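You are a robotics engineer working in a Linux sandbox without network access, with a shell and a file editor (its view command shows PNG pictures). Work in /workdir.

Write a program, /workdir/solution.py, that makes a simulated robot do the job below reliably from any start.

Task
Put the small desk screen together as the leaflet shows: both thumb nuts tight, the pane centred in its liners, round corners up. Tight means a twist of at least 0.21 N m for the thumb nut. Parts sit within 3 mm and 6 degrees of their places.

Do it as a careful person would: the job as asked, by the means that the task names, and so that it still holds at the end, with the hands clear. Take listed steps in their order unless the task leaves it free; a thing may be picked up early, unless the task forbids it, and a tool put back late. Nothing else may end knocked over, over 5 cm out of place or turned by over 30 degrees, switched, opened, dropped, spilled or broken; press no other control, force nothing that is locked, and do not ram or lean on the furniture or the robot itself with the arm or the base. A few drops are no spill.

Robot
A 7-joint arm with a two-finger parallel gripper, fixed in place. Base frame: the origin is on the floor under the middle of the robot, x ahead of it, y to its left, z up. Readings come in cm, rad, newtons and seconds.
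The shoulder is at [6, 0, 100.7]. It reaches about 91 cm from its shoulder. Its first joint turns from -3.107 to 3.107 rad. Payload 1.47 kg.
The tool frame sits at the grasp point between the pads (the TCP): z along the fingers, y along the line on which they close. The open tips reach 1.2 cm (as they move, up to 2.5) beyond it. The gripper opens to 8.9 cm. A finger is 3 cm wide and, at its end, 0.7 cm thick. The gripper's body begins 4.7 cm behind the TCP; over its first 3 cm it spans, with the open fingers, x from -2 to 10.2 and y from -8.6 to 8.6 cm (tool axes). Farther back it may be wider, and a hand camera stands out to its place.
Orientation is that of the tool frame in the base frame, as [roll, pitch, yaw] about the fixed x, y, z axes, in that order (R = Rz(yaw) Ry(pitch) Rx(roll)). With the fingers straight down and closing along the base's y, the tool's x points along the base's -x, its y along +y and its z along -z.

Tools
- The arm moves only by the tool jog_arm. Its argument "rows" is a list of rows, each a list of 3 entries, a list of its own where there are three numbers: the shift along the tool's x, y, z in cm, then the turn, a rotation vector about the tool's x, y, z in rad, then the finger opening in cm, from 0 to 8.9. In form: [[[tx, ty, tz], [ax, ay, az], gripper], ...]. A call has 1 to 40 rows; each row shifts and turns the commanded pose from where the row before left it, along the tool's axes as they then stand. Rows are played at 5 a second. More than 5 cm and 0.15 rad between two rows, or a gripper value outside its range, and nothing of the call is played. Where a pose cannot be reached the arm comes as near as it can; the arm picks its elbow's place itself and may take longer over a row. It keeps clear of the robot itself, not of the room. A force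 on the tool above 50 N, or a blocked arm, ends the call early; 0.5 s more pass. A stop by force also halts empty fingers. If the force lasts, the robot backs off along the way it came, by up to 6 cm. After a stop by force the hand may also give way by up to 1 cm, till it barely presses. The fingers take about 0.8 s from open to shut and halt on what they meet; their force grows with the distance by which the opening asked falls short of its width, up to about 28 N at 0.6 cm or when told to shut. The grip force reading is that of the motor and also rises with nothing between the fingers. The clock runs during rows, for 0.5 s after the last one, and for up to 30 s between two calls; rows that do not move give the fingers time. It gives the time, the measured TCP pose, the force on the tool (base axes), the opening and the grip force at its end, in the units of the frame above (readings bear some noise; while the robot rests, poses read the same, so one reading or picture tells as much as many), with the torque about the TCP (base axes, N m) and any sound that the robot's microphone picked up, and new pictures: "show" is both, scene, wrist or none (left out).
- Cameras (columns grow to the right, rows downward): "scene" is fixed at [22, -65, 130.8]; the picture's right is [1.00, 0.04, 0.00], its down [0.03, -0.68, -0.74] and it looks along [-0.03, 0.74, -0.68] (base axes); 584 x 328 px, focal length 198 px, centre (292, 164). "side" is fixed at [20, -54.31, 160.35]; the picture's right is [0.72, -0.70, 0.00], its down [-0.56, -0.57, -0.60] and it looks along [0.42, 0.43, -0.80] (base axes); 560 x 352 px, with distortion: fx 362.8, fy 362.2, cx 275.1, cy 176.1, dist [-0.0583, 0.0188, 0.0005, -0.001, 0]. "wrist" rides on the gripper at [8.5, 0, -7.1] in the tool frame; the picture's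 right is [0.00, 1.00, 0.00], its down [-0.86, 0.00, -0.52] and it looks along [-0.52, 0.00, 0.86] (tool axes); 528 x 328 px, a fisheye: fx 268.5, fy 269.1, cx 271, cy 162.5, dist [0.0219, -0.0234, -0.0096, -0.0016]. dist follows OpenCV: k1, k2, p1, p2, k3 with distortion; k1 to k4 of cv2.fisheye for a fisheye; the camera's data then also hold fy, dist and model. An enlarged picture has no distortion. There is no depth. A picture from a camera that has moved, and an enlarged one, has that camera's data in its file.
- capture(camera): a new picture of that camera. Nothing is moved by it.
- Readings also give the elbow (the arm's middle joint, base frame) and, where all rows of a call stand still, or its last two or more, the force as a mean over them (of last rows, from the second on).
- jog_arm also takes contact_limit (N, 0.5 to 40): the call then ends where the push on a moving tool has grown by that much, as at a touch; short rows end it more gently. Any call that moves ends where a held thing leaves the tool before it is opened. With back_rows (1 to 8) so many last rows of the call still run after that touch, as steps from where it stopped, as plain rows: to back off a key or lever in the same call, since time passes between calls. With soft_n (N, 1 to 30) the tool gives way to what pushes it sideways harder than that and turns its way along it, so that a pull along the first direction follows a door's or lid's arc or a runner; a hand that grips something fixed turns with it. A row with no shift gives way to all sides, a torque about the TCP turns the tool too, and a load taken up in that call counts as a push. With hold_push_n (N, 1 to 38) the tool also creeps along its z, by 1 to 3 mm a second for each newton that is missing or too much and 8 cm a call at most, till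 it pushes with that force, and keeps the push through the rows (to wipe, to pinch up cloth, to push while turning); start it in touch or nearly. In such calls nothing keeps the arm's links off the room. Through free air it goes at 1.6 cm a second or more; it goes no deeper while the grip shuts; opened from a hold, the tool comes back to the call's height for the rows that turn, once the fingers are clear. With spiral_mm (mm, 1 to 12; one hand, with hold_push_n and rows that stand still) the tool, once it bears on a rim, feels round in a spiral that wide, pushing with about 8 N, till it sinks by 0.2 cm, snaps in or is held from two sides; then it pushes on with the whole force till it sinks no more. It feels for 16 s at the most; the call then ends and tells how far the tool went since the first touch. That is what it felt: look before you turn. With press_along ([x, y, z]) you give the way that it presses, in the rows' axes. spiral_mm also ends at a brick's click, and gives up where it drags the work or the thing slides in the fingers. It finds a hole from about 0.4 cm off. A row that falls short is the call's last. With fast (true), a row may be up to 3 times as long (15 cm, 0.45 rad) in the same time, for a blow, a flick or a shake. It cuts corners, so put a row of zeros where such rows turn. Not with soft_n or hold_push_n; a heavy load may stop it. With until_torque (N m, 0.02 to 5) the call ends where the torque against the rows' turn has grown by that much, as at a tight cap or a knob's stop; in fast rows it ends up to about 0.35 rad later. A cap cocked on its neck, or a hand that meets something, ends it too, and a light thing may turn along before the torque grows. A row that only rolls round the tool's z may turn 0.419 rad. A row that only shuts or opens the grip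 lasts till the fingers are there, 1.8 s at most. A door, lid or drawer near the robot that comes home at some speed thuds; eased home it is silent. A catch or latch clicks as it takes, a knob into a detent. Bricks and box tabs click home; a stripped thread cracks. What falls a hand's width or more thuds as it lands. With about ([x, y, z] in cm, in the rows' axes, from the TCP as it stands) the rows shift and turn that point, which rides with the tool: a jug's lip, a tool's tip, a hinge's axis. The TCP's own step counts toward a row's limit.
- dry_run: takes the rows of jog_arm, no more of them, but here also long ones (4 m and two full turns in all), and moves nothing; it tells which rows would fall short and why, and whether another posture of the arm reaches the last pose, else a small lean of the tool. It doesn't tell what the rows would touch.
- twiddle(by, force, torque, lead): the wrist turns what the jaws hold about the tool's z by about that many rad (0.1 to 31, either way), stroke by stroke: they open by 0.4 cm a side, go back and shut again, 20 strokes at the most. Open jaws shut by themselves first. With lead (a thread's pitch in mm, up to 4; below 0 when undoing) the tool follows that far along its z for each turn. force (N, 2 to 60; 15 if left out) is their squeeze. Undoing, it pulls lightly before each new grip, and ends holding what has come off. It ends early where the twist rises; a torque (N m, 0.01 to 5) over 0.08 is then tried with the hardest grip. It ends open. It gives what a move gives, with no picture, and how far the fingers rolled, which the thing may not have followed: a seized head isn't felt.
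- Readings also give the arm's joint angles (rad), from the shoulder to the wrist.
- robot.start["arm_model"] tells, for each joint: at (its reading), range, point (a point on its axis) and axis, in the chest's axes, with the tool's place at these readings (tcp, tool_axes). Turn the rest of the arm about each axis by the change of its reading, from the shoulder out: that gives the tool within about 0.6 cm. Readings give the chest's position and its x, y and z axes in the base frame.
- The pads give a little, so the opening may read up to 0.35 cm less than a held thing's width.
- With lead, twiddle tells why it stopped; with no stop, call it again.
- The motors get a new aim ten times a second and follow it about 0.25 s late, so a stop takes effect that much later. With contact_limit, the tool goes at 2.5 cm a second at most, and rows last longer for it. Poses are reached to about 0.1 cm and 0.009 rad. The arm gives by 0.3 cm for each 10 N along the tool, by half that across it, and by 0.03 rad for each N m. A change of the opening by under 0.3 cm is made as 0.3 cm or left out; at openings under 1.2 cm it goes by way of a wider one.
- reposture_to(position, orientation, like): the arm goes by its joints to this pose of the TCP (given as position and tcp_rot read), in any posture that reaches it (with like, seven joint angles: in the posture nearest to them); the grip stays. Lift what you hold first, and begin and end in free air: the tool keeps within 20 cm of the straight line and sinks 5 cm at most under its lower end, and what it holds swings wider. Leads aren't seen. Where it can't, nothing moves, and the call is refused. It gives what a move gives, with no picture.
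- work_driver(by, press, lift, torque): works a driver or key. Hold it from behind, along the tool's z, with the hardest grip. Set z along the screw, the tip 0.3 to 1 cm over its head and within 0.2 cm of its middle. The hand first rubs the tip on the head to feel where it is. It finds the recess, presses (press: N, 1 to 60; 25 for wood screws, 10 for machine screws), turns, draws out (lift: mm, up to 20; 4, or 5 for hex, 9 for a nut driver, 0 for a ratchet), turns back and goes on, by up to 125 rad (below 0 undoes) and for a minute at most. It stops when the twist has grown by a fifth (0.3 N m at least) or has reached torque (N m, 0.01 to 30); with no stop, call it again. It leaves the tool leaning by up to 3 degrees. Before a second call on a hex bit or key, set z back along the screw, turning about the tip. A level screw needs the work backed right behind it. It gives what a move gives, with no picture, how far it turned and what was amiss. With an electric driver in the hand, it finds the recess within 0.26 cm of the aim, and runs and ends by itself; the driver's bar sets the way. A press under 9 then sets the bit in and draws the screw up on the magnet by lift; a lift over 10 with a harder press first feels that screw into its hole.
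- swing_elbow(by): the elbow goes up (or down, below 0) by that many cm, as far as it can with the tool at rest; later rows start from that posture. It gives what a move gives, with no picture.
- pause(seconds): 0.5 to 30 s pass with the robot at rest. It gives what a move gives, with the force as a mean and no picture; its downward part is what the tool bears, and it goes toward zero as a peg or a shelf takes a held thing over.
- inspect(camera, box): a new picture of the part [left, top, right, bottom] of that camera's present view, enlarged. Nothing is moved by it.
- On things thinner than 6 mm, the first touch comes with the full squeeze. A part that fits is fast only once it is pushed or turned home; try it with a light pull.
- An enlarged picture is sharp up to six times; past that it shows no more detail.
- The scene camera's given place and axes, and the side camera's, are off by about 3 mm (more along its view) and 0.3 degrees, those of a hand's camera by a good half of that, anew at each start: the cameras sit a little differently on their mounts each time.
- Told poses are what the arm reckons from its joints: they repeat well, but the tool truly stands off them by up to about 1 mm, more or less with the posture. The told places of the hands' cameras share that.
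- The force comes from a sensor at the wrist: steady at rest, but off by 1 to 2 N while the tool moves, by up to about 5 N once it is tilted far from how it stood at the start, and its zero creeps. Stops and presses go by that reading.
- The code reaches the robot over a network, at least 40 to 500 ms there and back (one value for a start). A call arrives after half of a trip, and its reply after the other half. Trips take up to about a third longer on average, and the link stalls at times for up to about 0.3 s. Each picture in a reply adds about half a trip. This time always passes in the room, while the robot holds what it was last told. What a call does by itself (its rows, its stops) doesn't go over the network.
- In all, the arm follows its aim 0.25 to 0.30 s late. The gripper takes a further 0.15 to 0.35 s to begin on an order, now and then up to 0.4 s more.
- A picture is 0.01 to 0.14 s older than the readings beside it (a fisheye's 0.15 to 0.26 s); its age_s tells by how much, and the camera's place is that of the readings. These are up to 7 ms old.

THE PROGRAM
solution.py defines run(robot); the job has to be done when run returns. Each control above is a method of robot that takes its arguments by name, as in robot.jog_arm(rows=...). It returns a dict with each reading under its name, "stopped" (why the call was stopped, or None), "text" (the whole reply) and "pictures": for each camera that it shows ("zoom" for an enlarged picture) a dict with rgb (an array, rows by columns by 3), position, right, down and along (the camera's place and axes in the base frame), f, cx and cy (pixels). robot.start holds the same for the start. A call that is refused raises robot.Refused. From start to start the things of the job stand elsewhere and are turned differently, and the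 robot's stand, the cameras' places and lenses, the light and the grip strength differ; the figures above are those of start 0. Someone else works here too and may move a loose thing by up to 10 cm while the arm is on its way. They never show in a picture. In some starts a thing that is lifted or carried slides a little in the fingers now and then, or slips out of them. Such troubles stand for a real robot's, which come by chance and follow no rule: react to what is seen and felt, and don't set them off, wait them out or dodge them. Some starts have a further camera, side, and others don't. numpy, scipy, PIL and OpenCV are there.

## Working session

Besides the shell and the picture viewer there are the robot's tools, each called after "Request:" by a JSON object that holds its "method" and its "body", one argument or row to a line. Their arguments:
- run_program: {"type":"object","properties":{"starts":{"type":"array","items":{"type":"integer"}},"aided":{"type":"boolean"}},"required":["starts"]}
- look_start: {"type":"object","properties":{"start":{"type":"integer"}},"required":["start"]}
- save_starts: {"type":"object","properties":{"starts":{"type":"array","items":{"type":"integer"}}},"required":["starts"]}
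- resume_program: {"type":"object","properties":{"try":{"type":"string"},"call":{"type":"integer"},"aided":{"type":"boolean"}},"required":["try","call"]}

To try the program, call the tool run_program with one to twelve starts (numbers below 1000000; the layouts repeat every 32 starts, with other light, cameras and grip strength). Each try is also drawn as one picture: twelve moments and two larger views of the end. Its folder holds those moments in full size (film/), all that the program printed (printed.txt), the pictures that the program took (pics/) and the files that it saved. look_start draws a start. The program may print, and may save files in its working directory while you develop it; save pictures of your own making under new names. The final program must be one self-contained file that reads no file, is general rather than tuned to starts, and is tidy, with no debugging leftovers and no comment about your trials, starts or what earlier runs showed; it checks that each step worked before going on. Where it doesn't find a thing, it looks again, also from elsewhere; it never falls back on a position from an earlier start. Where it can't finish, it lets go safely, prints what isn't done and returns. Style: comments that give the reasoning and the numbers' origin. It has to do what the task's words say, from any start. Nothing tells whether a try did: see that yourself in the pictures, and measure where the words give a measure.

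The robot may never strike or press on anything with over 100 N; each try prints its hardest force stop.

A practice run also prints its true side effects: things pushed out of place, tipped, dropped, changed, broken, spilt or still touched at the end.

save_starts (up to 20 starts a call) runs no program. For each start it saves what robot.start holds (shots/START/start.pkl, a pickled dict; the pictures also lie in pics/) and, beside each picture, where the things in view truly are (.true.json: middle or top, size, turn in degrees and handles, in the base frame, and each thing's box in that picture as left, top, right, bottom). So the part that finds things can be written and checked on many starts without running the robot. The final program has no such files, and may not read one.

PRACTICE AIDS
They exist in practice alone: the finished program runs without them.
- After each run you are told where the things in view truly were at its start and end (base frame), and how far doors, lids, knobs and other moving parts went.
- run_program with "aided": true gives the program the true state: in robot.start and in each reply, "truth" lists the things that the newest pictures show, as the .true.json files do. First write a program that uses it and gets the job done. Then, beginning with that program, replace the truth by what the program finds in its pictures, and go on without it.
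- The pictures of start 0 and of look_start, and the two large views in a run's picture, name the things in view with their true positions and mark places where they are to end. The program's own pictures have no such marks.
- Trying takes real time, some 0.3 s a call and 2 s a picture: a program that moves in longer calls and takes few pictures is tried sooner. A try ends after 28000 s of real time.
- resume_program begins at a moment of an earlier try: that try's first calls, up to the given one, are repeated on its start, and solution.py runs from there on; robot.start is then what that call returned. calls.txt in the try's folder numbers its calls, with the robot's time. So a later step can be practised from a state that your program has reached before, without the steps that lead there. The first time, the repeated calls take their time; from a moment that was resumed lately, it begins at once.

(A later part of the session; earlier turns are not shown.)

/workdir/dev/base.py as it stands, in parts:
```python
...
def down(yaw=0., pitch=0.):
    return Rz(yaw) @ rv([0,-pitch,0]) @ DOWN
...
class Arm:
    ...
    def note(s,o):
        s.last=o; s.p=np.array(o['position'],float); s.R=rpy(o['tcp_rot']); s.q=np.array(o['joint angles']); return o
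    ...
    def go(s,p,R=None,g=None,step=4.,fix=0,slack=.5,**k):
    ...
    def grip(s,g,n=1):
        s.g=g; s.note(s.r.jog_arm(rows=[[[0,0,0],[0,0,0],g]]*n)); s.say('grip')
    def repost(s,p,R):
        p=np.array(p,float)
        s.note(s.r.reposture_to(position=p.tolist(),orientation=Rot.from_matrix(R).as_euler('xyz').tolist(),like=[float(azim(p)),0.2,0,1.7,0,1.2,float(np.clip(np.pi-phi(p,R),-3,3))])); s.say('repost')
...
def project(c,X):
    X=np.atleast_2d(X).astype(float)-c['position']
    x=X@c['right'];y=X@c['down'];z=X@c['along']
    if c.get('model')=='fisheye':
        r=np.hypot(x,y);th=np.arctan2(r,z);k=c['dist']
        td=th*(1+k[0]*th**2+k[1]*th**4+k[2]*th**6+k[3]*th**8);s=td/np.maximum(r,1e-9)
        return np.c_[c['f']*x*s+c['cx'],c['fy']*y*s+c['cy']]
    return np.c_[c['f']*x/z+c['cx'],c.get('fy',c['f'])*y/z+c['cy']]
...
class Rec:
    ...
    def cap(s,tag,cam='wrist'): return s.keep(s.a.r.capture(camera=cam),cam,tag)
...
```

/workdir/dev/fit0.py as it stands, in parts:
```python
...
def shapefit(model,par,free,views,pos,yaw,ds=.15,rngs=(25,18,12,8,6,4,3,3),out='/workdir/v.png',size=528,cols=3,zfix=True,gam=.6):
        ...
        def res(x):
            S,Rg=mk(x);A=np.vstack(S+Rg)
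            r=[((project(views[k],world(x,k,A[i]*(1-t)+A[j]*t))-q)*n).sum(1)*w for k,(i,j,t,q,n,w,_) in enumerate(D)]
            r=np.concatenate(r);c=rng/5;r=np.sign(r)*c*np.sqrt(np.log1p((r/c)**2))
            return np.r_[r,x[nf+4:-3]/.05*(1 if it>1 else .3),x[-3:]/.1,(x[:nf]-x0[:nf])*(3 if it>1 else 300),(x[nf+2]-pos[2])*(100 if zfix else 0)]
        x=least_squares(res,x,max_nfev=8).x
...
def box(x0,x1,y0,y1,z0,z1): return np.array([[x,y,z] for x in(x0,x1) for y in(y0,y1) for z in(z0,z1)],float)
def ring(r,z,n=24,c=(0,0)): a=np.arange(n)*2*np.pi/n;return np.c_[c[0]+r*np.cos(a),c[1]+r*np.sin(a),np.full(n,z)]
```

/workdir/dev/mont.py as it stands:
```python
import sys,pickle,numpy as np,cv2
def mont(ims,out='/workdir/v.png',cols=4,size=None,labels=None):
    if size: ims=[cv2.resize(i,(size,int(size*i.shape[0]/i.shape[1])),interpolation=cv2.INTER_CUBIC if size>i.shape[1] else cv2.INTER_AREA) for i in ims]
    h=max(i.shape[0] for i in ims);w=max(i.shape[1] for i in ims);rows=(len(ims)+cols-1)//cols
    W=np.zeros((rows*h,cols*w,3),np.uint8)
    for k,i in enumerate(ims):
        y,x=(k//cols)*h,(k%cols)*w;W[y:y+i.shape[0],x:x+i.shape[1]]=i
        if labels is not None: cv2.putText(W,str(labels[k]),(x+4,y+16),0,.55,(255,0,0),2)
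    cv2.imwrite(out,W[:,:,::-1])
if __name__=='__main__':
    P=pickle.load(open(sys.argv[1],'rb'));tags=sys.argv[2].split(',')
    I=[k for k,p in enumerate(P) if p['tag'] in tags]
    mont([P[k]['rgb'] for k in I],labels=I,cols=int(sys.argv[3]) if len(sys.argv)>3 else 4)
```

View /workdir/v.png

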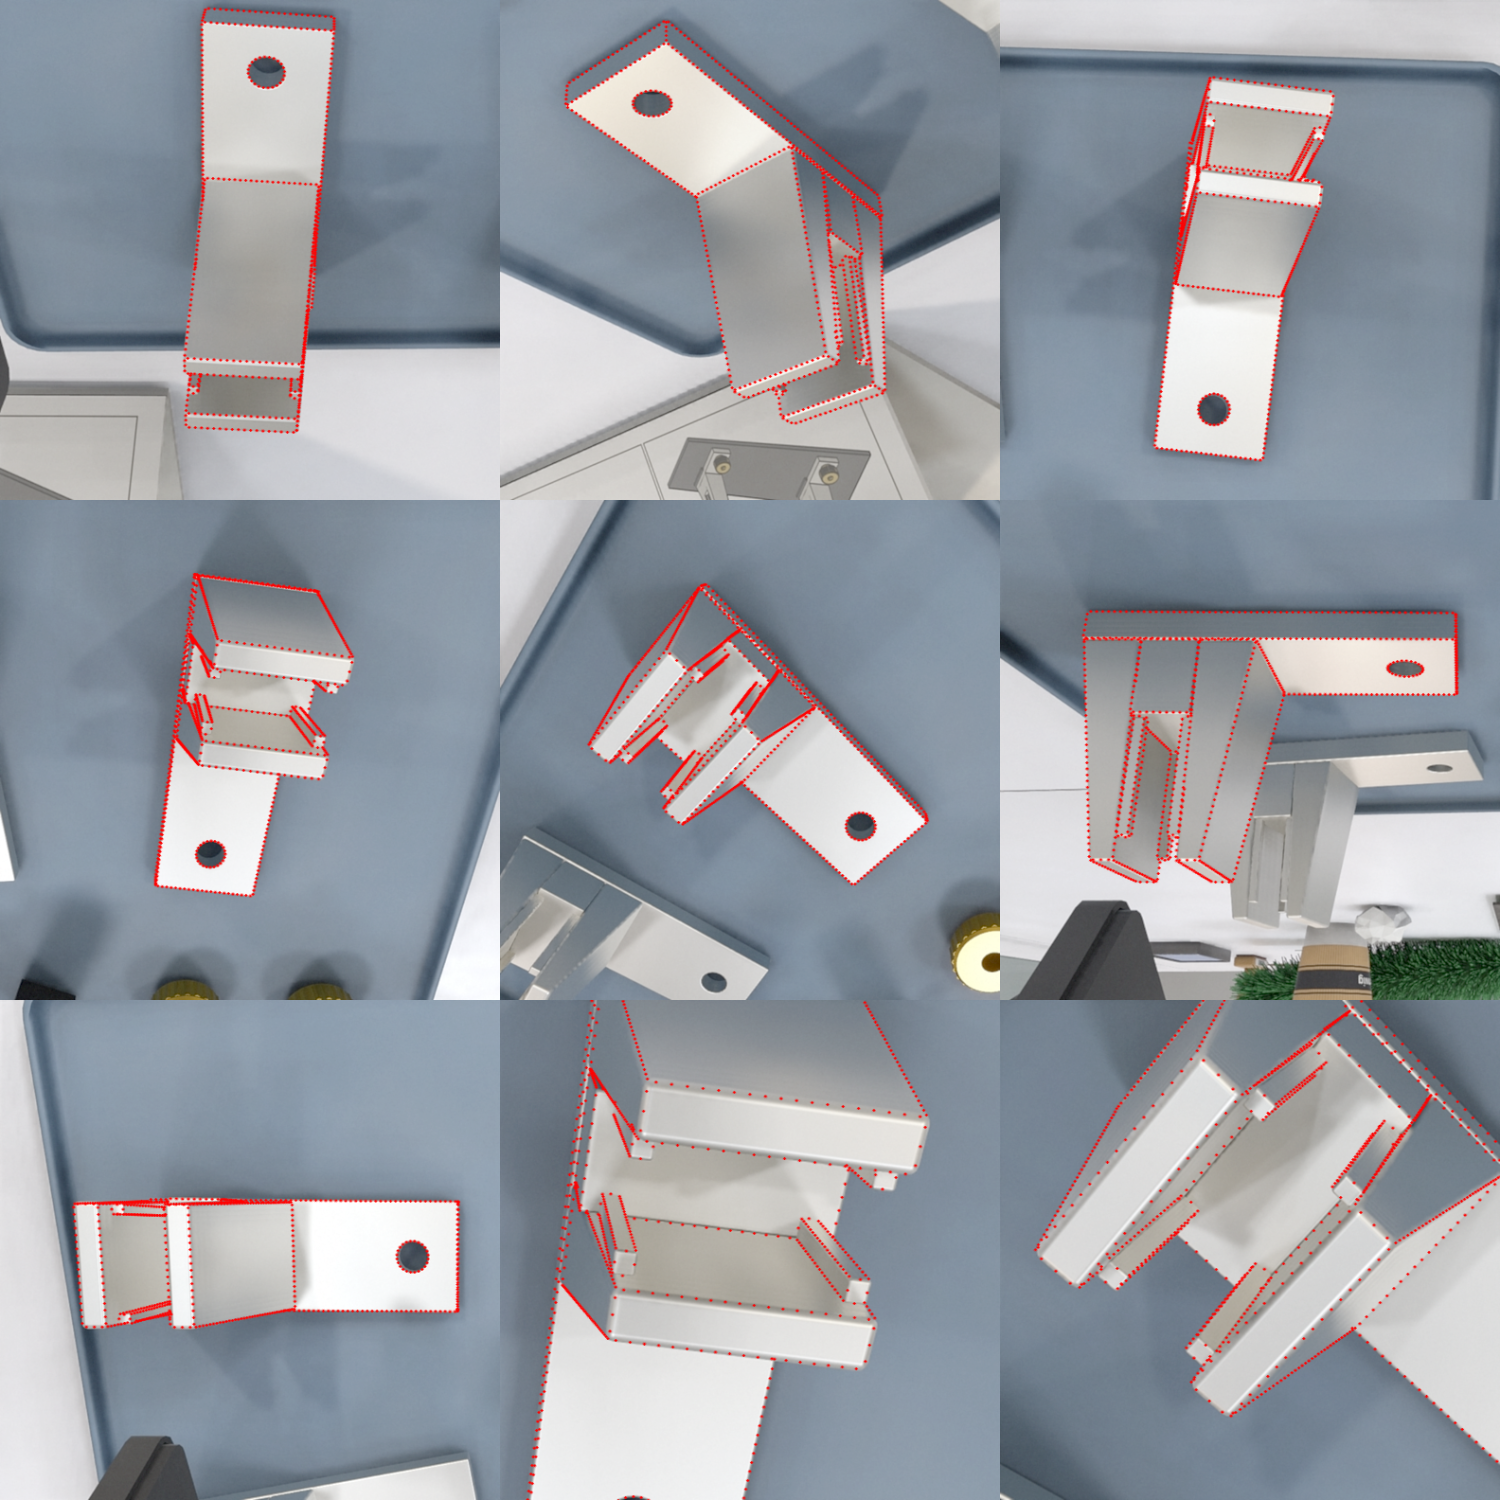

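```bash
cd /workdir; cat > t.py <<'E'
import sys;sys.path.insert(0,'dev')
from fit0 import *
P=pickle.load(open('runs/005_start0/P.pkl','rb'))
def prism(w,prof): return np.array([[x,y,z] for x in(-w,w) for y,z in prof])
def liner(w,o,g,f,H,lo,lz,ci,cz):
    S=[box(-w,w,-o,o,0,f)]
    for s in(-1,1):
        S.append(prism(w,[(s*g,f),(s*o,f),(s*o,lz),(s*g,lz)]))
        S.append(prism(w,[(s*g,lz),(s*lo,lz),(s*lo,H),(s*ci,H),(s*g,cz)]))
    return S,[]
par=dict(w=1.1,o=.66,g=.33,f=.4,H=4.5,lo=.95,lz=3.7,ci=.55,cz=4.1)
V=[P[i] for i in (2,6,10,14,18,22,26,30,34)]
shapefit(liner,par,list(par),V,[61.8,17.3,75.4],np.radians(-110),size=330,ds=.1,out='a.png',cols=5,gam=.5)
def nut(R,H,h0,rc,r,Rt,ch):
    return [np.vstack([ring(R,h0,48),ring(R,H-ch,48),ring(Rt,H,48)]),np.vstack([ring(rc,0,32),ring(rc,h0,32)])],[ring(r,H),ring(Rt,H,48)]
par=dict(R=1.38,H=1.6,h0=.5,rc=.8,r=.4,Rt=1.28,ch=.1)
V=[P[i] for i in (3,7,11,19,31)]
shapefit(nut,par,list(par),V,[61.9,11.8,75.4],0,size=330,ds=.1,out='b.png',cols=5)
def plate(L,Wd,t,sx,sy,r,rt,H,ch,r0,r1,y0,y1,rh):
    S=[box(-L,L,-Wd,Wd,0,t)];Rg=[]
    for s in(-1,1):
        c=(s*sx,sy);S.append(np.vstack([ring(r,t,24,c),ring(r,H-ch,24,c),ring(rt,H,24,c)]));Rg.append(ring(r,t+.01,24,c))
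        for q in(-1,1): S.append(box(s*sx+q*r0,s*sx+q*r1,y0,y1,t,t+rh))
    return S,Rg
par=dict(L=17,Wd=5.9,t=.6,sx=11,sy=-3.4,r=.4,rt=.3,H=3,ch=.15,r0=1.8,r1=2.1,y0=.4,y1=4.4,rh=.25)
V=[P[i] for i in (36,38,40,42,37,39,41,43)]
shapefit(plate,par,[k for k in par if k not in('L',)],V,[67.2,-21.6,75.],np.radians(-65),size=412,ds=.15,out='c.png',cols=4,rngs=(40,30,25,18,12,8,6,4,3,3))
import cv2
I=[cv2.imread(f)for f in('a.png','b.png','c.png')];w=min(i.shape[1] for i in I);cv2.imwrite('v.png',np.vstack([i[:,:w] for i in I]))
E
time python3 t.py
```

```text
{'w': 1.102, 'o': 0.667, 'g': 0.331, 'f': 0.001, 'H': 4.4, 'lo': 0.949, 'lz': 3.504, 'ci': 0.549, 'cz': 4.016} 
pos [61.739 17.122 75.402] -109.43645253196908 mount [ 0.021 -0.028  0.   ] 
view offs [[0.01, 0.06, -0.01], [-0.0, -0.02, 0.01], [0.05, -0.05, -0.05], [-0.03, 0.04, 0.03], [-0.02, 0.0, -0.01], [-0.0, 0.01, 0.02], [-0.02, 0.01, 0.0], [-0.01, -0.02, 0.03], [0.02, -0.04, 0.03]]
{'R': 1.421, 'H': 1.501, 'h0': 0.499, 'rc': 0.915, 'r': 0.405, 'Rt': 1.421, 'ch': 0.001} 
pos [61.781 11.595 75.399] -26.04701332925326 mount [ 0.048 -0.016  0.015] 
view offs [[-0.04, 0.05, -0.01], [0.01, -0.03, 0.02], [0.02, -0.02, 0.0], [0.0, 0.02, -0.03], [0.01, -0.02, -0.02]]
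{'Wd': 5.883, 't': 0.528, 'sx': 10.143, 'sy': -3.345, 'r': 0.354, 'rt': 0.234, 'H': 2.805, 'ch': 0.024, 'r0': 2.03, 'r1': 2.03, 'y0': 0.367, 'y1': 4.481, 'rh': -0.005} 
pos [ 67.307 -21.626  75.004] -64.73515757874873 mount [ 0.21   0.139 -0.154] 
view offs [[0.05, -0.07, 0.03], [0.08, -0.09, 0.07], [0.07, -0.09, -0.07], [-0.14, 0.12, -0.05], [0.04, -0.03, -0.03], [0.12, -0.01, 0.04], [-0.3, 0.38, -0.03], [0.07, -0.22, 0.13]]
real	0m9.545s
user	0m17.646s
sys	0m0.173s
```

View /workdir/v.png

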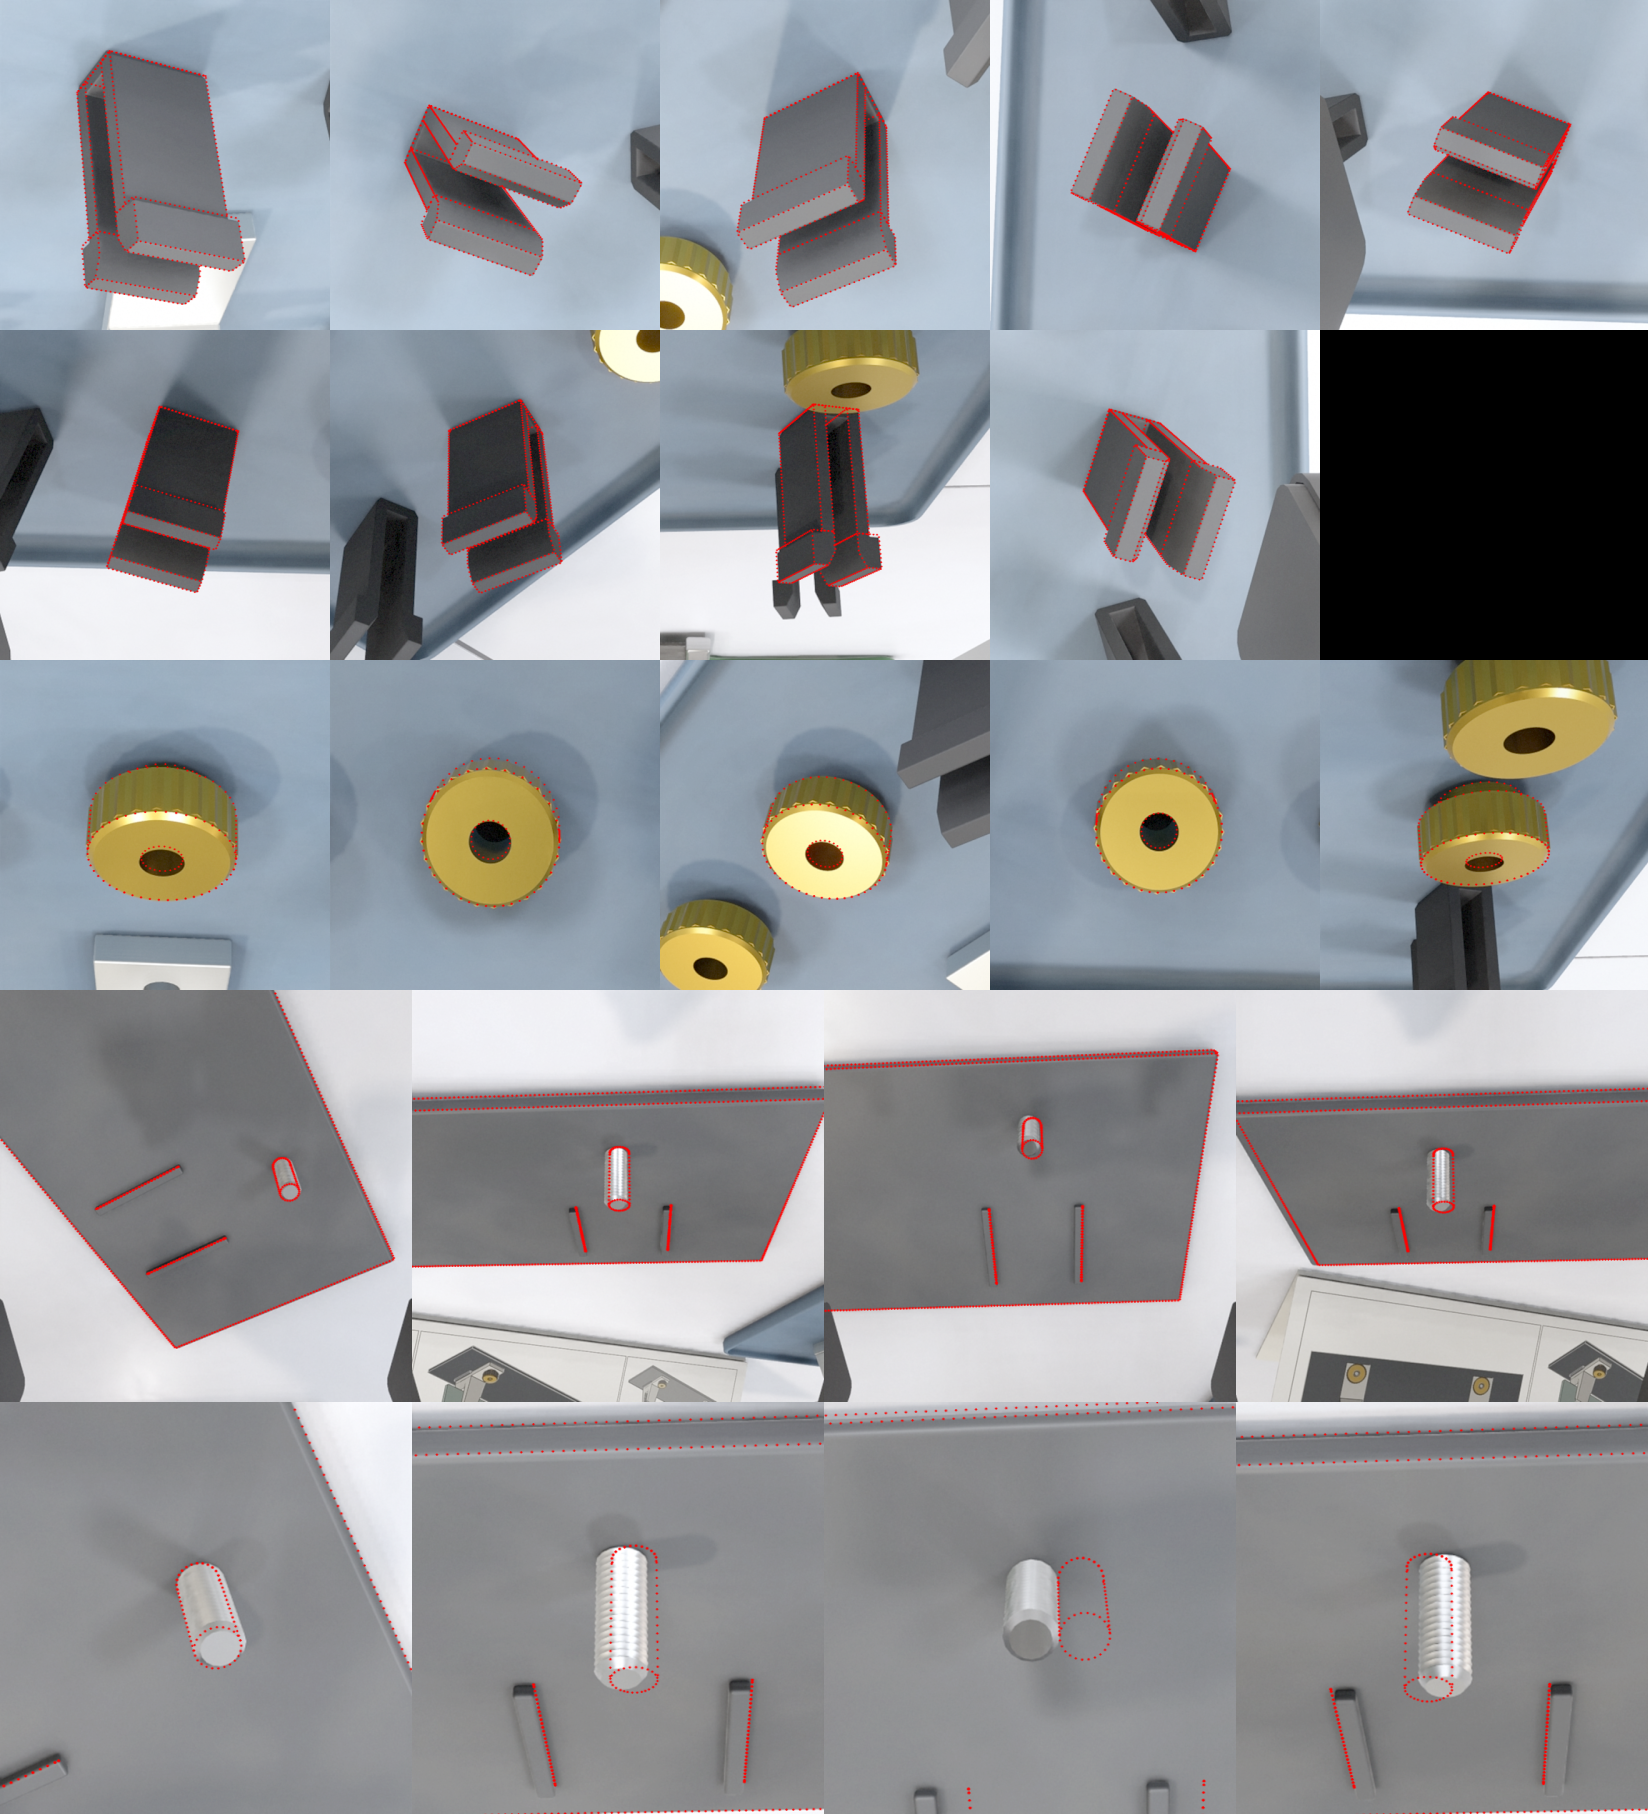

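```bash
cd /workdir; sed -i 's/(3 if it>1 else 300)/(10 if rng<=8 else 1000)/' dev/fit0.py; python3 - <<'E'
s=open('t.py').read()
s=s.replace("sx=11,sy=-3.4,r=.4,rt=.3,H=3,ch=.15,r0=1.8,r1=2.1,y0=.4,y1=4.4,rh=.25","sx=10,sy=-3.4,r=.4,rt=.28,H=3,ch=.2,r0=1.8,r1=2.15,y0=.4,y1=4.4,rh=.25").replace("rngs=(40,30,25,18,12,8,6,4,3,3)","rngs=(25,18,12,9,6,4,3,3)")
s=s.replace("H=4.5,lo=.95,lz=3.7,ci=.55,cz=4.1","H=4.45,lo=.95,lz=3.6,ci=.55,cz=4.05").replace("R=1.38,H=1.6,h0=.5,rc=.8","R=1.4,H=1.6,h0=.5,rc=.9")
s=s.replace("[61.8,17.3,75.4]","[61.75,17.1,75.4]").replace("[61.9,11.8,75.4]","[61.8,11.6,75.4]").replace("np.radians(-110),size","np.radians(-109.5),rngs=(12,9,6,4,3,3),size").replace(",0,size=330",",0,rngs=(12,9,6,4,3,3),size=330")
open('t.py','w').write(s)
E
python3 t.py; python3 -c "
import cv2;i=cv2.imread('v.png');cv2.imwrite('v.png',i[660:])"
```

```text
{'w': 1.102, 'o': 0.672, 'g': 0.332, 'f': 0.258, 'H': 4.403, 'lo': 0.951, 'lz': 3.507, 'ci': 0.549, 'cz': 4.021} 
pos [61.73  17.137 75.403] -109.44166836788037 mount [ 0.005 -0.025  0.028] 
view offs [[0.01, 0.05, -0.02], [-0.0, -0.03, 0.01], [0.03, -0.04, -0.01], [-0.03, 0.03, 0.03], [-0.01, -0.0, 0.0], [0.02, -0.0, 0.03], [-0.02, 0.01, -0.01], [-0.02, 0.03, 0.01], [0.02, -0.04, 0.02]]
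{'R': 1.406, 'H': 1.609, 'h0': 0.495, 'rc': 0.906, 'r': 0.434, 'Rt': 1.308, 'ch': 0.11} 
pos [61.782 11.615 75.399] 6.9633892910815 mount [ 0.049 -0.02   0.017] 
view offs [[-0.02, 0.03, -0.03], [0.02, -0.05, 0.02], [-0.0, 0.0, 0.06], [0.0, -0.0, -0.01], [-0.0, 0.01, -0.05]]
{'Wd': 5.9, 't': 0.528, 'sx': 10.005, 'sy': -3.405, 'r': 0.402, 'rt': 0.306, 'H': 2.8, 'ch': 0.166, 'r0': 1.843, 'r1': 2.189, 'y0': 0.266, 'y1': 4.489, 'rh': 0.287} 
pos [ 67.163 -21.705  75.   ] -64.71315618107086 mount [-0.006  0.03  -0.049] 
view offs [[0.01, -0.02, 0.06], [0.01, 0.03, 0.03], [-0.01, 0.03, -0.01], [-0.08, -0.07, -0.09], [0.0, 0.0, 0.06], [0.06, 0.04, 0.02], [0.05, 0.0, -0.16], [-0.04, -0.01, 0.08]]
```

View /workdir/v.png

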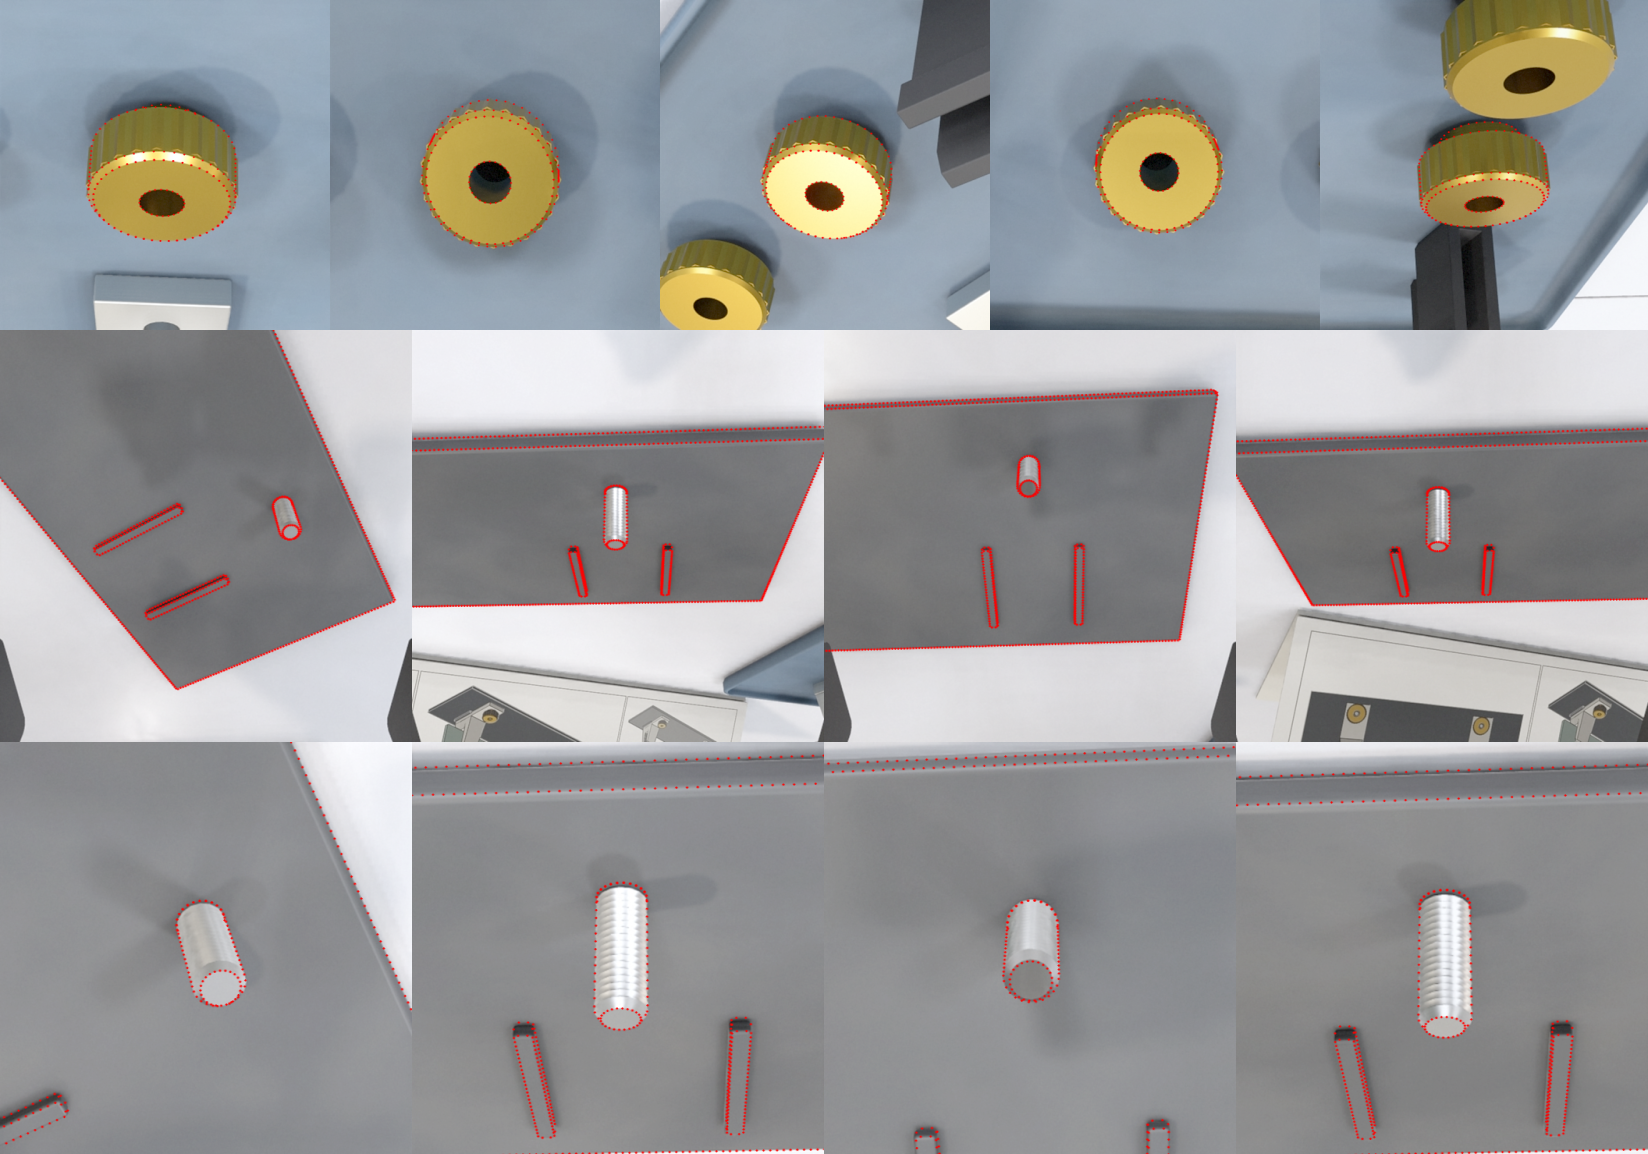

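```bash
cd /workdir; cat dev/base.py > solution.py; cat >> solution.py <<'E'
def main(robot,a,rec):
    a.repost([58,2,92],down(np.pi))
    log=[]
    def jog(d,n=1,r=(0,0,0),extra=0,**k):
        o=a.note(robot.jog_arm(rows=[[list(np.array(d)/n),list(np.array(r)/n),a.g]]*n+[[[0,0,0],[0,0,0],a.g]]*extra,**k))
        log.append((np.array(d,float),np.array(r,float),a.p.copy(),a.R.copy(),a.q.copy(),o['t'],n,extra))
    jog([0,0,0]);jog([0,0,0])
    for ax in range(3):
        e=np.eye(3)[ax]
        for s in [.05]*5+[-.05]*5+[.2,-.2,.2,-.2]: jog(e*s)
    for s in [.003]*4+[-.003]*4: jog([0,0,0],r=(0,0,s))
    for k in range(3):
        jog([0,0,4],4);jog([0,0,0]);jog([0,0,-4],4);jog([0,0,0])
    for k in range(2):
        jog([0,0,3],6,contact_limit=5);jog([0,0,0]);jog([0,0,-3],1)
    for k in range(6): jog([0,0,.5])
    pickle.dump(log,open('log.pkl','wb'))
    a.go([56,3,88],down(np.pi,.3))
    for g in (8.9,6,4.5,3.4,2.2,0.6):
        a.grip(g,2);rec.cap('fing')
        if g>5: rec.box('fz',[110,140,270,300]);rec.box('fz',[270,140,430,300])
        else: rec.box('fz',[190,140,350,300])
    a.go([45,-25,115],down(np.pi,0))
    for g in (8.9,3.4,0.6):
        a.grip(g,2)
        c=robot.start['pictures']['scene'];u,v=project(c,a.p+[0,0,4])[0];rec.box('sc',[int(u-50),int(v-50),int(u+50),int(v+50)],'scene')
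    a.go([32,-35,112],down(np.pi/2,0))
    for g in (8.9,3.4,0.6):
        a.grip(g,2)
        c=robot.start['pictures']['scene'];u,v=project(c,a.p+[0,0,4])[0];rec.box('sc',[int(u-65),int(v-65),int(u+65),int(v+65)],'scene')
E
```

```text
(no output)
```

Request:
{"method": "run_program", "body": {
  "starts": [0],
  "aided": true
}}

```text
start 0: the program ran to its end; ended at 108 s after 112 calls; force stops 0; side effects: none; picture: runs/006_start0/film.png
truly, at the start (base frame, cm): screen foot plate middle [67.2, -21.6, 76.5], turned -65.0 degrees; screen clamp middle [71.8, 20.1, 78.6], turned -84.0 degrees; clamp liner middle [61.8, 22.3, 77.6], turned -78.0 degrees; screen clamp middle [71.9, 11.1, 78.6], turned -95.0 degrees; clamp liner middle [61.8, 17.3, 77.6], turned -110.0 degrees; frosted pane middle [62.0, -48.5, 84.7], turned 4.0 degrees; thumb nut middle [61.9, 11.8, 76.2], turned -90.0 degrees; thumb nut middle [61.9, 6.6, 76.2], turned -90.0 degrees; parts tray middle [68.3, 14.3, 75.5], turned -90.0 degrees
truly, at the end (base frame, cm): screen foot plate middle [67.2, -21.6, 76.5], turned -65.0 degrees; screen clamp middle [71.8, 20.1, 78.6], turned -84.0 degrees; clamp liner middle [61.8, 22.3, 77.6], turned -78.0 degrees; screen clamp middle [71.9, 11.1, 78.6], turned -95.0 degrees; clamp liner middle [61.8, 17.3, 77.6], turned -110.0 degrees; frosted pane middle [62.0, -48.5, 84.7], turned 4.0 degrees; thumb nut middle [61.9, 11.8, 76.2], turned -90.0 degrees; thumb nut middle [61.9, 6.6, 76.2], turned -90.0 degrees
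rce: [0.98, 0.25, -0.14]'] None
grip t=82.6 p=[56.01, 2.97, 88.05] r=[3.138, 0.297, 0.004] F=[0.6, 0.0, 0.1] T=[0.01, 0.07, 0.01] w=4.48 gf=0.1 q=[0.07, 0.42, -0.02, 1.7, 0.02, 1.31, 0.04] ['mean force: [0.95, 0.16, -0.1]'] None
grip t=84.4 p=[56.01, 2.97, 88.05] r=[3.138, 0.297, 0.004] F=[0.8, 0.0, -0.3] T=[0.01, 0.12, 0.01] w=3.39 gf=0.1 q=[0.07, 0.42, -0.02, 1.7, 0.02, 1.31, 0.04] ['mean force: [0.99, 0.15, -0.06]'] None
grip t=86.3 p=[56.01, 2.97, 88.05] r=[3.138, 0.297, 0.004] F=[1.0, -0.1, 0.0] T=[0.01, 0.14, 0.01] w=2.2 gf=0.1 q=[0.07, 0.42, -0.02, 1.7, 0.02, 1.31, 0.04] ['mean force: [0.98, 0.1, -0.04]'] None
grip t=88.4 p=[56.02, 2.97, 88.05] r=[3.138, 0.297, 0.004] F=[1.0, 0.2, -0.1] T=[-0.03, 0.14, 0.02] w=0.59 gf=0.1 q=[0.07, 0.42, -0.02, 1.7, 0.02, 1.31, 0.04] ['mean force: [1.0, 0.1, -0.05]'] None
go0 err=[0.03 0.04 0.  ] [-0.004  0.002 -0.   ] t=91.7 p=[44.97, -25.04, 115.0] r=[-3.138, 0.002, 0.0] F=[0.3, -0.1, 0.2] T=[0.03, 0.03, 0.01] w=0.59 gf=0.1 q=[-0.26, -0.01, -0.3, 1.52, -0.0, 1.63, -0.57] [] None
grip t=94.2 p=[44.97, -25.04, 115.08] r=[-3.14, 0.003, -0.002] F=[0.5, 0.1, 0.2] T=[0.0, 0.07, 0.01] w=8.89 gf=0.1 q=[-0.26, -0.01, -0.3, 1.52, -0.0, 1.63, -0.57] ['mean force: [0.27, 0.01, 0.05]'] None
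grip t=96.0 p=[44.97, -25.04, 115.08] r=[-3.14, 0.003, -0.002] F=[0.1, -0.2, 0.2] T=[0.04, 0.02, 0.01] w=3.36 gf=0.0 q=[-0.26, -0.01, -0.3, 1.52, -0.0, 1.63, -0.57] ['mean force: [0.23, 0.05, 0.04]'] None
grip t=97.9 p=[44.97, -25.04, 115.08] r=[-3.14, 0.003, -0.002] F=[0.1, -0.1, 0.3] T=[0.02, 0.01, 0.01] w=0.53 gf=0.0 q=[-0.26, -0.01, -0.3, 1.52, -0.0, 1.63, -0.57] ['mean force: [0.18, -0.01, 0.08]'] None
go0 err=[ 0.01 -0.02  0.14] [-0.005  0.     0.002] t=101.1 p=[31.99, -34.98, 111.86] r=[-3.137, 0.0, -1.569] F=[0.1, -0.1, -0.2] T=[0.01, 0.01, 0.01] w=0.53 gf=0.1 q=[-0.47, -0.15, -0.42, 1.75, -0.06, 1.52, 0.69] [] None
grip t=103.2 p=[31.98, -34.96, 111.86] r=[-3.138, -0.002, -1.569] F=[-0.1, 0.0, 0.2] T=[0.01, -0.01, 0.01] w=8.89 gf=0.0 q=[-0.47, -0.15, -0.42, 1.75, -0.06, 1.52, 0.69] ['mean force: [0.17, 0.13, 0.14]'] None
grip t=105.9 p=[31.98, -34.96, 111.86] r=[-3.138, -0.002, -1.569] F=[0.0, 0.3, 0.0] T=[-0.04, -0.01, 0.01] w=3.36 gf=0.0 q=[-0.47, -0.15, -0.42, 1.75, -0.06, 1.52, 0.69] ['mean force: [0.22, 0.14, 0.15]'] None
grip t=107.7 p=[31.98, -34.96, 111.86] r=[-3.138, -0.002, -1.569] F=[0.1, 0.2, 0.3] T=[-0.03, 0.02, 0.01] w=0.49 gf=0.0 q=[-0.47, -0.15, -0.42, 1.75, -0.06, 1.52, 0.69] ['mean force: [0.27, 0.22, 0.13]'] None
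```

```bash
cd /workdir; python3 - <<'E'
import sys,pickle;sys.path.insert(0,'dev')
from base import *
L=pickle.load(open('runs/006_start0/log.pkl','rb'))
p0,R0=L[0][2],L[0][3];c=np.zeros(3);r=np.zeros(3)
for d,rr,p,R,q,t,n,e in L:
    c+=d;r+=rr;print(t,(c*10).round(1),'err mm',((R0.T@(p-p0)-c)*10).round(1),'mrad',((Rot.from_matrix(R0.T@R).as_rotvec()-r)*1e3).round(0))
E
python3 - <<'E'
import sys,pickle;sys.path.insert(0,'/workdir/dev')
from mont import *
P=pickle.load(open('/workdir/runs/006_start0/P.pkl','rb'))
I=[k for k,p in enumerate(P) if p['tag'] in('fz','sc')]
g=lambda a:(255*(a/255.)**.55).astype(np.uint8)
mont([g(P[i]['rgb']) for i in I],labels=I,cols=5,size=360)
E
```

```text
4.5 [0. 0. 0.] err mm [0. 0. 0.] mrad [0. 0. 0.]
5.4 [0. 0. 0.] err mm [0. 0. 0.] mrad [0. 0. 0.]
6.3 [0.5 0.  0. ] err mm [-0.5  0.   0. ] mrad [0. 0. 0.]
7.1 [1. 0. 0.] err mm [0.2 0.1 0.3] mrad [0. 0. 0.]
8.0 [1.5 0.  0. ] err mm [-0.3  0.1  0.1] mrad [0. 0. 0.]
8.9 [2. 0. 0.] err mm [-0.1 -0.3  0.3] mrad [0. 0. 0.]
9.7 [2.5 0.  0. ] err mm [-0.6 -0.3  0.2] mrad [0. 0. 0.]
10.6 [2. 0. 0.] err mm [-0.1 -0.3  0.2] mrad [0. 0. 0.]
11.4 [1.5 0.  0. ] err mm [ 0.4 -0.3  0.2] mrad [0. 0. 0.]
12.3 [1. 0. 0.] err mm [-0.1 -0.2 -0.1] mrad [0. 0. 0.]
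13.2 [0.5 0.  0. ] err mm [ 0.4 -0.2 -0. ] mrad [0. 0. 0.]
14.0 [0. 0. 0.] err mm [-0.1 -0.2  0. ] mrad [0. 0. 0.]
14.9 [2. 0. 0.] err mm [-0.  -0.4  0.2] mrad [0. 0. 0.]
15.8 [0. 0. 0.] err mm [ 0.1 -0.2  0. ] mrad [-0.  2. -0.]
16.6 [2. 0. 0.] err mm [0.  1.  0.4] mrad [0. 0. 0.]
17.5 [0. 0. 0.] err mm [0.  0.4 0.4] mrad [-0.  2. -0.]
18.4 [0.  0.5 0. ] err mm [-0.1 -0.1  0.7] mrad [0. 0. 0.]
19.2 [0. 1. 0.] err mm [0.  0.6 0.8] mrad [0. 0. 0.]
20.1 [0.  1.5 0. ] err mm [-0.1  0.   0.8] mrad [0. 0. 0.]
21.0 [0. 2. 0.] err mm [-0.1  0.6  0.6] mrad [0. 0. 0.]
21.9 [0.  2.5 0. ] err mm [-0.1  0.   0.6] mrad [0. 0. 0.]
22.7 [0. 2. 0.] err mm [-0.1  0.5  0.6] mrad [0. 0. 0.]
23.6 [0.  1.5 0. ] err mm [-0.2  0.   0.8] mrad [0. 0. 0.]
24.4 [0. 1. 0.] err mm [-0.2  0.6  0.8] mrad [0. 0. 0.]
25.3 [0.  0.5 0. ] err mm [ 0.  -0.4  0.7] mrad [0. 0. 0.]
26.2 [0. 0. 0.] err mm [0.  0.2 0.7] mrad [0. 0. 0.]
27.1 [0. 2. 0.] err mm [0.  0.6 0.8] mrad [0. 0. 0.]
27.9 [0. 0. 0.] err mm [-0.3  0.4  0.9] mrad [0. 0. 0.]
28.8 [0. 2. 0.] err mm [0.  0.6 0.7] mrad [0. 0. 0.]
29.7 [0. 0. 0.] err mm [-0.2  0.3  0.7] mrad [0. 0. 0.]
30.6 [0.  0.  0.5] err mm [-0.2  0.4  0.2] mrad [0. 0. 0.]
31.4 [0. 0. 1.] err mm [-0.3  0.5  0.9] mrad [0. 0. 0.]
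32.3 [0.  0.  1.5] err mm [-0.3  0.5  0.3] mrad [0. 0. 0.]
33.2 [0. 0. 2.] err mm [-0.2  0.2  0.9] mrad [0. 0. 0.]
34.0 [0.  0.  2.5] err mm [-0.2  0.2  0.2] mrad [0. 0. 0.]
34.9 [0. 0. 2.] err mm [-0.2  0.2  0.7] mrad [0. 0. 0.]
36.0 [0.  0.  1.5] err mm [-0.1  0.3  0.3] mrad [0. 0. 0.]
36.8 [0. 0. 1.] err mm [-0.1  0.3  0.8] mrad [0. 0. 0.]
37.7 [0.  0.  0.5] err mm [-0.2  0.2  0.3] mrad [0. 0. 0.]
38.6 [0. 0. 0.] err mm [-0.2  0.2  0.9] mrad [0. 0. 0.]
39.4 [0. 0. 2.] err mm [-0.2  0.2  0.8] mrad [0. 0. 0.]
40.3 [0. 0. 0.] err mm [-0.4  0.2  0.5] mrad [0. 0. 0.]
41.2 [0. 0. 2.] err mm [-0.2  0.3  1.2] mrad [0. 0. 0.]
42.0 [0. 0. 0.] err mm [-0.3  0.1  0.7] mrad [0. 0. 0.]
42.9 [0. 0. 0.] err mm [-0.2  0.2  1. ] mrad [ 0.  0. -3.]
43.8 [0. 0. 0.] err mm [-0.2  0.2  0.9] mrad [ 0.  0. -6.]
44.7 [0. 0. 0.] err mm [-0.2  0.2  0.9] mrad [0. 0. 1.]
45.5 [0. 0. 0.] err mm [-0.2  0.1  0.9] mrad [ 0.  0. -2.]
46.4 [0. 0. 0.] err mm [-0.2  0.2  0.9] mrad [0. 0. 1.]
47.3 [0. 0. 0.] err mm [-0.2  0.1  0.9] mrad [ 0.  0. -5.]
48.1 [0. 0. 0.] err mm [-0.2  0.1  0.9] mrad [ 0.  0. -2.]
49.0 [0. 0. 0.] err mm [-0.2  0.1  0.9] mrad [0. 0. 1.]
50.5 [ 0.  0. 40.] err mm [-0.3  0.3  0.4] mrad [0. 0. 1.]
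51.3 [ 0.  0. 40.] err mm [-0.4  0.3  0.6] mrad [0. 0. 1.]
52.8 [0. 0. 0.] err mm [-0.3 -0.1  0.7] mrad [0. 0. 1.]
53.7 [0. 0. 0.] err mm [-0.4 -0.1  0.4] mrad [0. 0. 1.]
55.1 [ 0.  0. 40.] err mm [0.3 0.1 1. ] mrad [0. 0. 1.]
56.0 [ 0.  0. 40.] err mm [0.3 0.1 0.7] mrad [0. 0. 1.]
57.4 [0. 0. 0.] err mm [-0.1  0.3  0.6] mrad [0. 0. 1.]
58.3 [0. 0. 0.] err mm [0.1 0.3 0.8] mrad [0. 0. 1.]
59.8 [ 0.  0. 40.] err mm [-0.4  0.2  0.4] mrad [0. 0. 1.]
60.7 [ 0.  0. 40.] err mm [-0.5  0.2  0.2] mrad [0. 0. 1.]
62.1 [0. 0. 0.] err mm [-0.4  0.1  0.6] mrad [0. 2. 1.]
63.0 [0. 0. 0.] err mm [-0.3  0.   0.9] mrad [0. 0. 1.]
64.8 [ 0.  0. 30.] err mm [-0.1 -0.1  0.6] mrad [0. 0. 1.]
65.7 [ 0.  0. 30.] err mm [-0.1 -0.1  0.2] mrad [0. 0. 1.]
66.6 [0. 0. 0.] err mm [-0.7 -0.1  1.5] mrad [0. 0. 1.]
68.5 [ 0.  0. 30.] err mm [0.1 0.  0.8] mrad [0. 0. 1.]
69.3 [ 0.  0. 30.] err mm [-0.   0.1  0.6] mrad [0. 0. 1.]
70.2 [0. 0. 0.] err mm [-0.5  0.1  0.6] mrad [0. 2. 1.]
71.1 [0. 0. 5.] err mm [0. 0. 1.] mrad [0. 0. 1.]
71.9 [ 0.  0. 10.] err mm [ 0.  -0.3  0.5] mrad [0. 0. 1.]
72.8 [ 0.  0. 15.] err mm [ 0.3 -0.3  0.8] mrad [0. 0. 1.]
73.7 [ 0.  0. 20.] err mm [-0.6 -0.   0.8] mrad [0. 0. 1.]
74.5 [ 0.  0. 25.] err mm [-0.3  0.1  0.8] mrad [0. 0. 1.]
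75.4 [ 0.  0. 30.] err mm [ 0.1 -0.1  1.1] mrad [0. 0. 1.]
```

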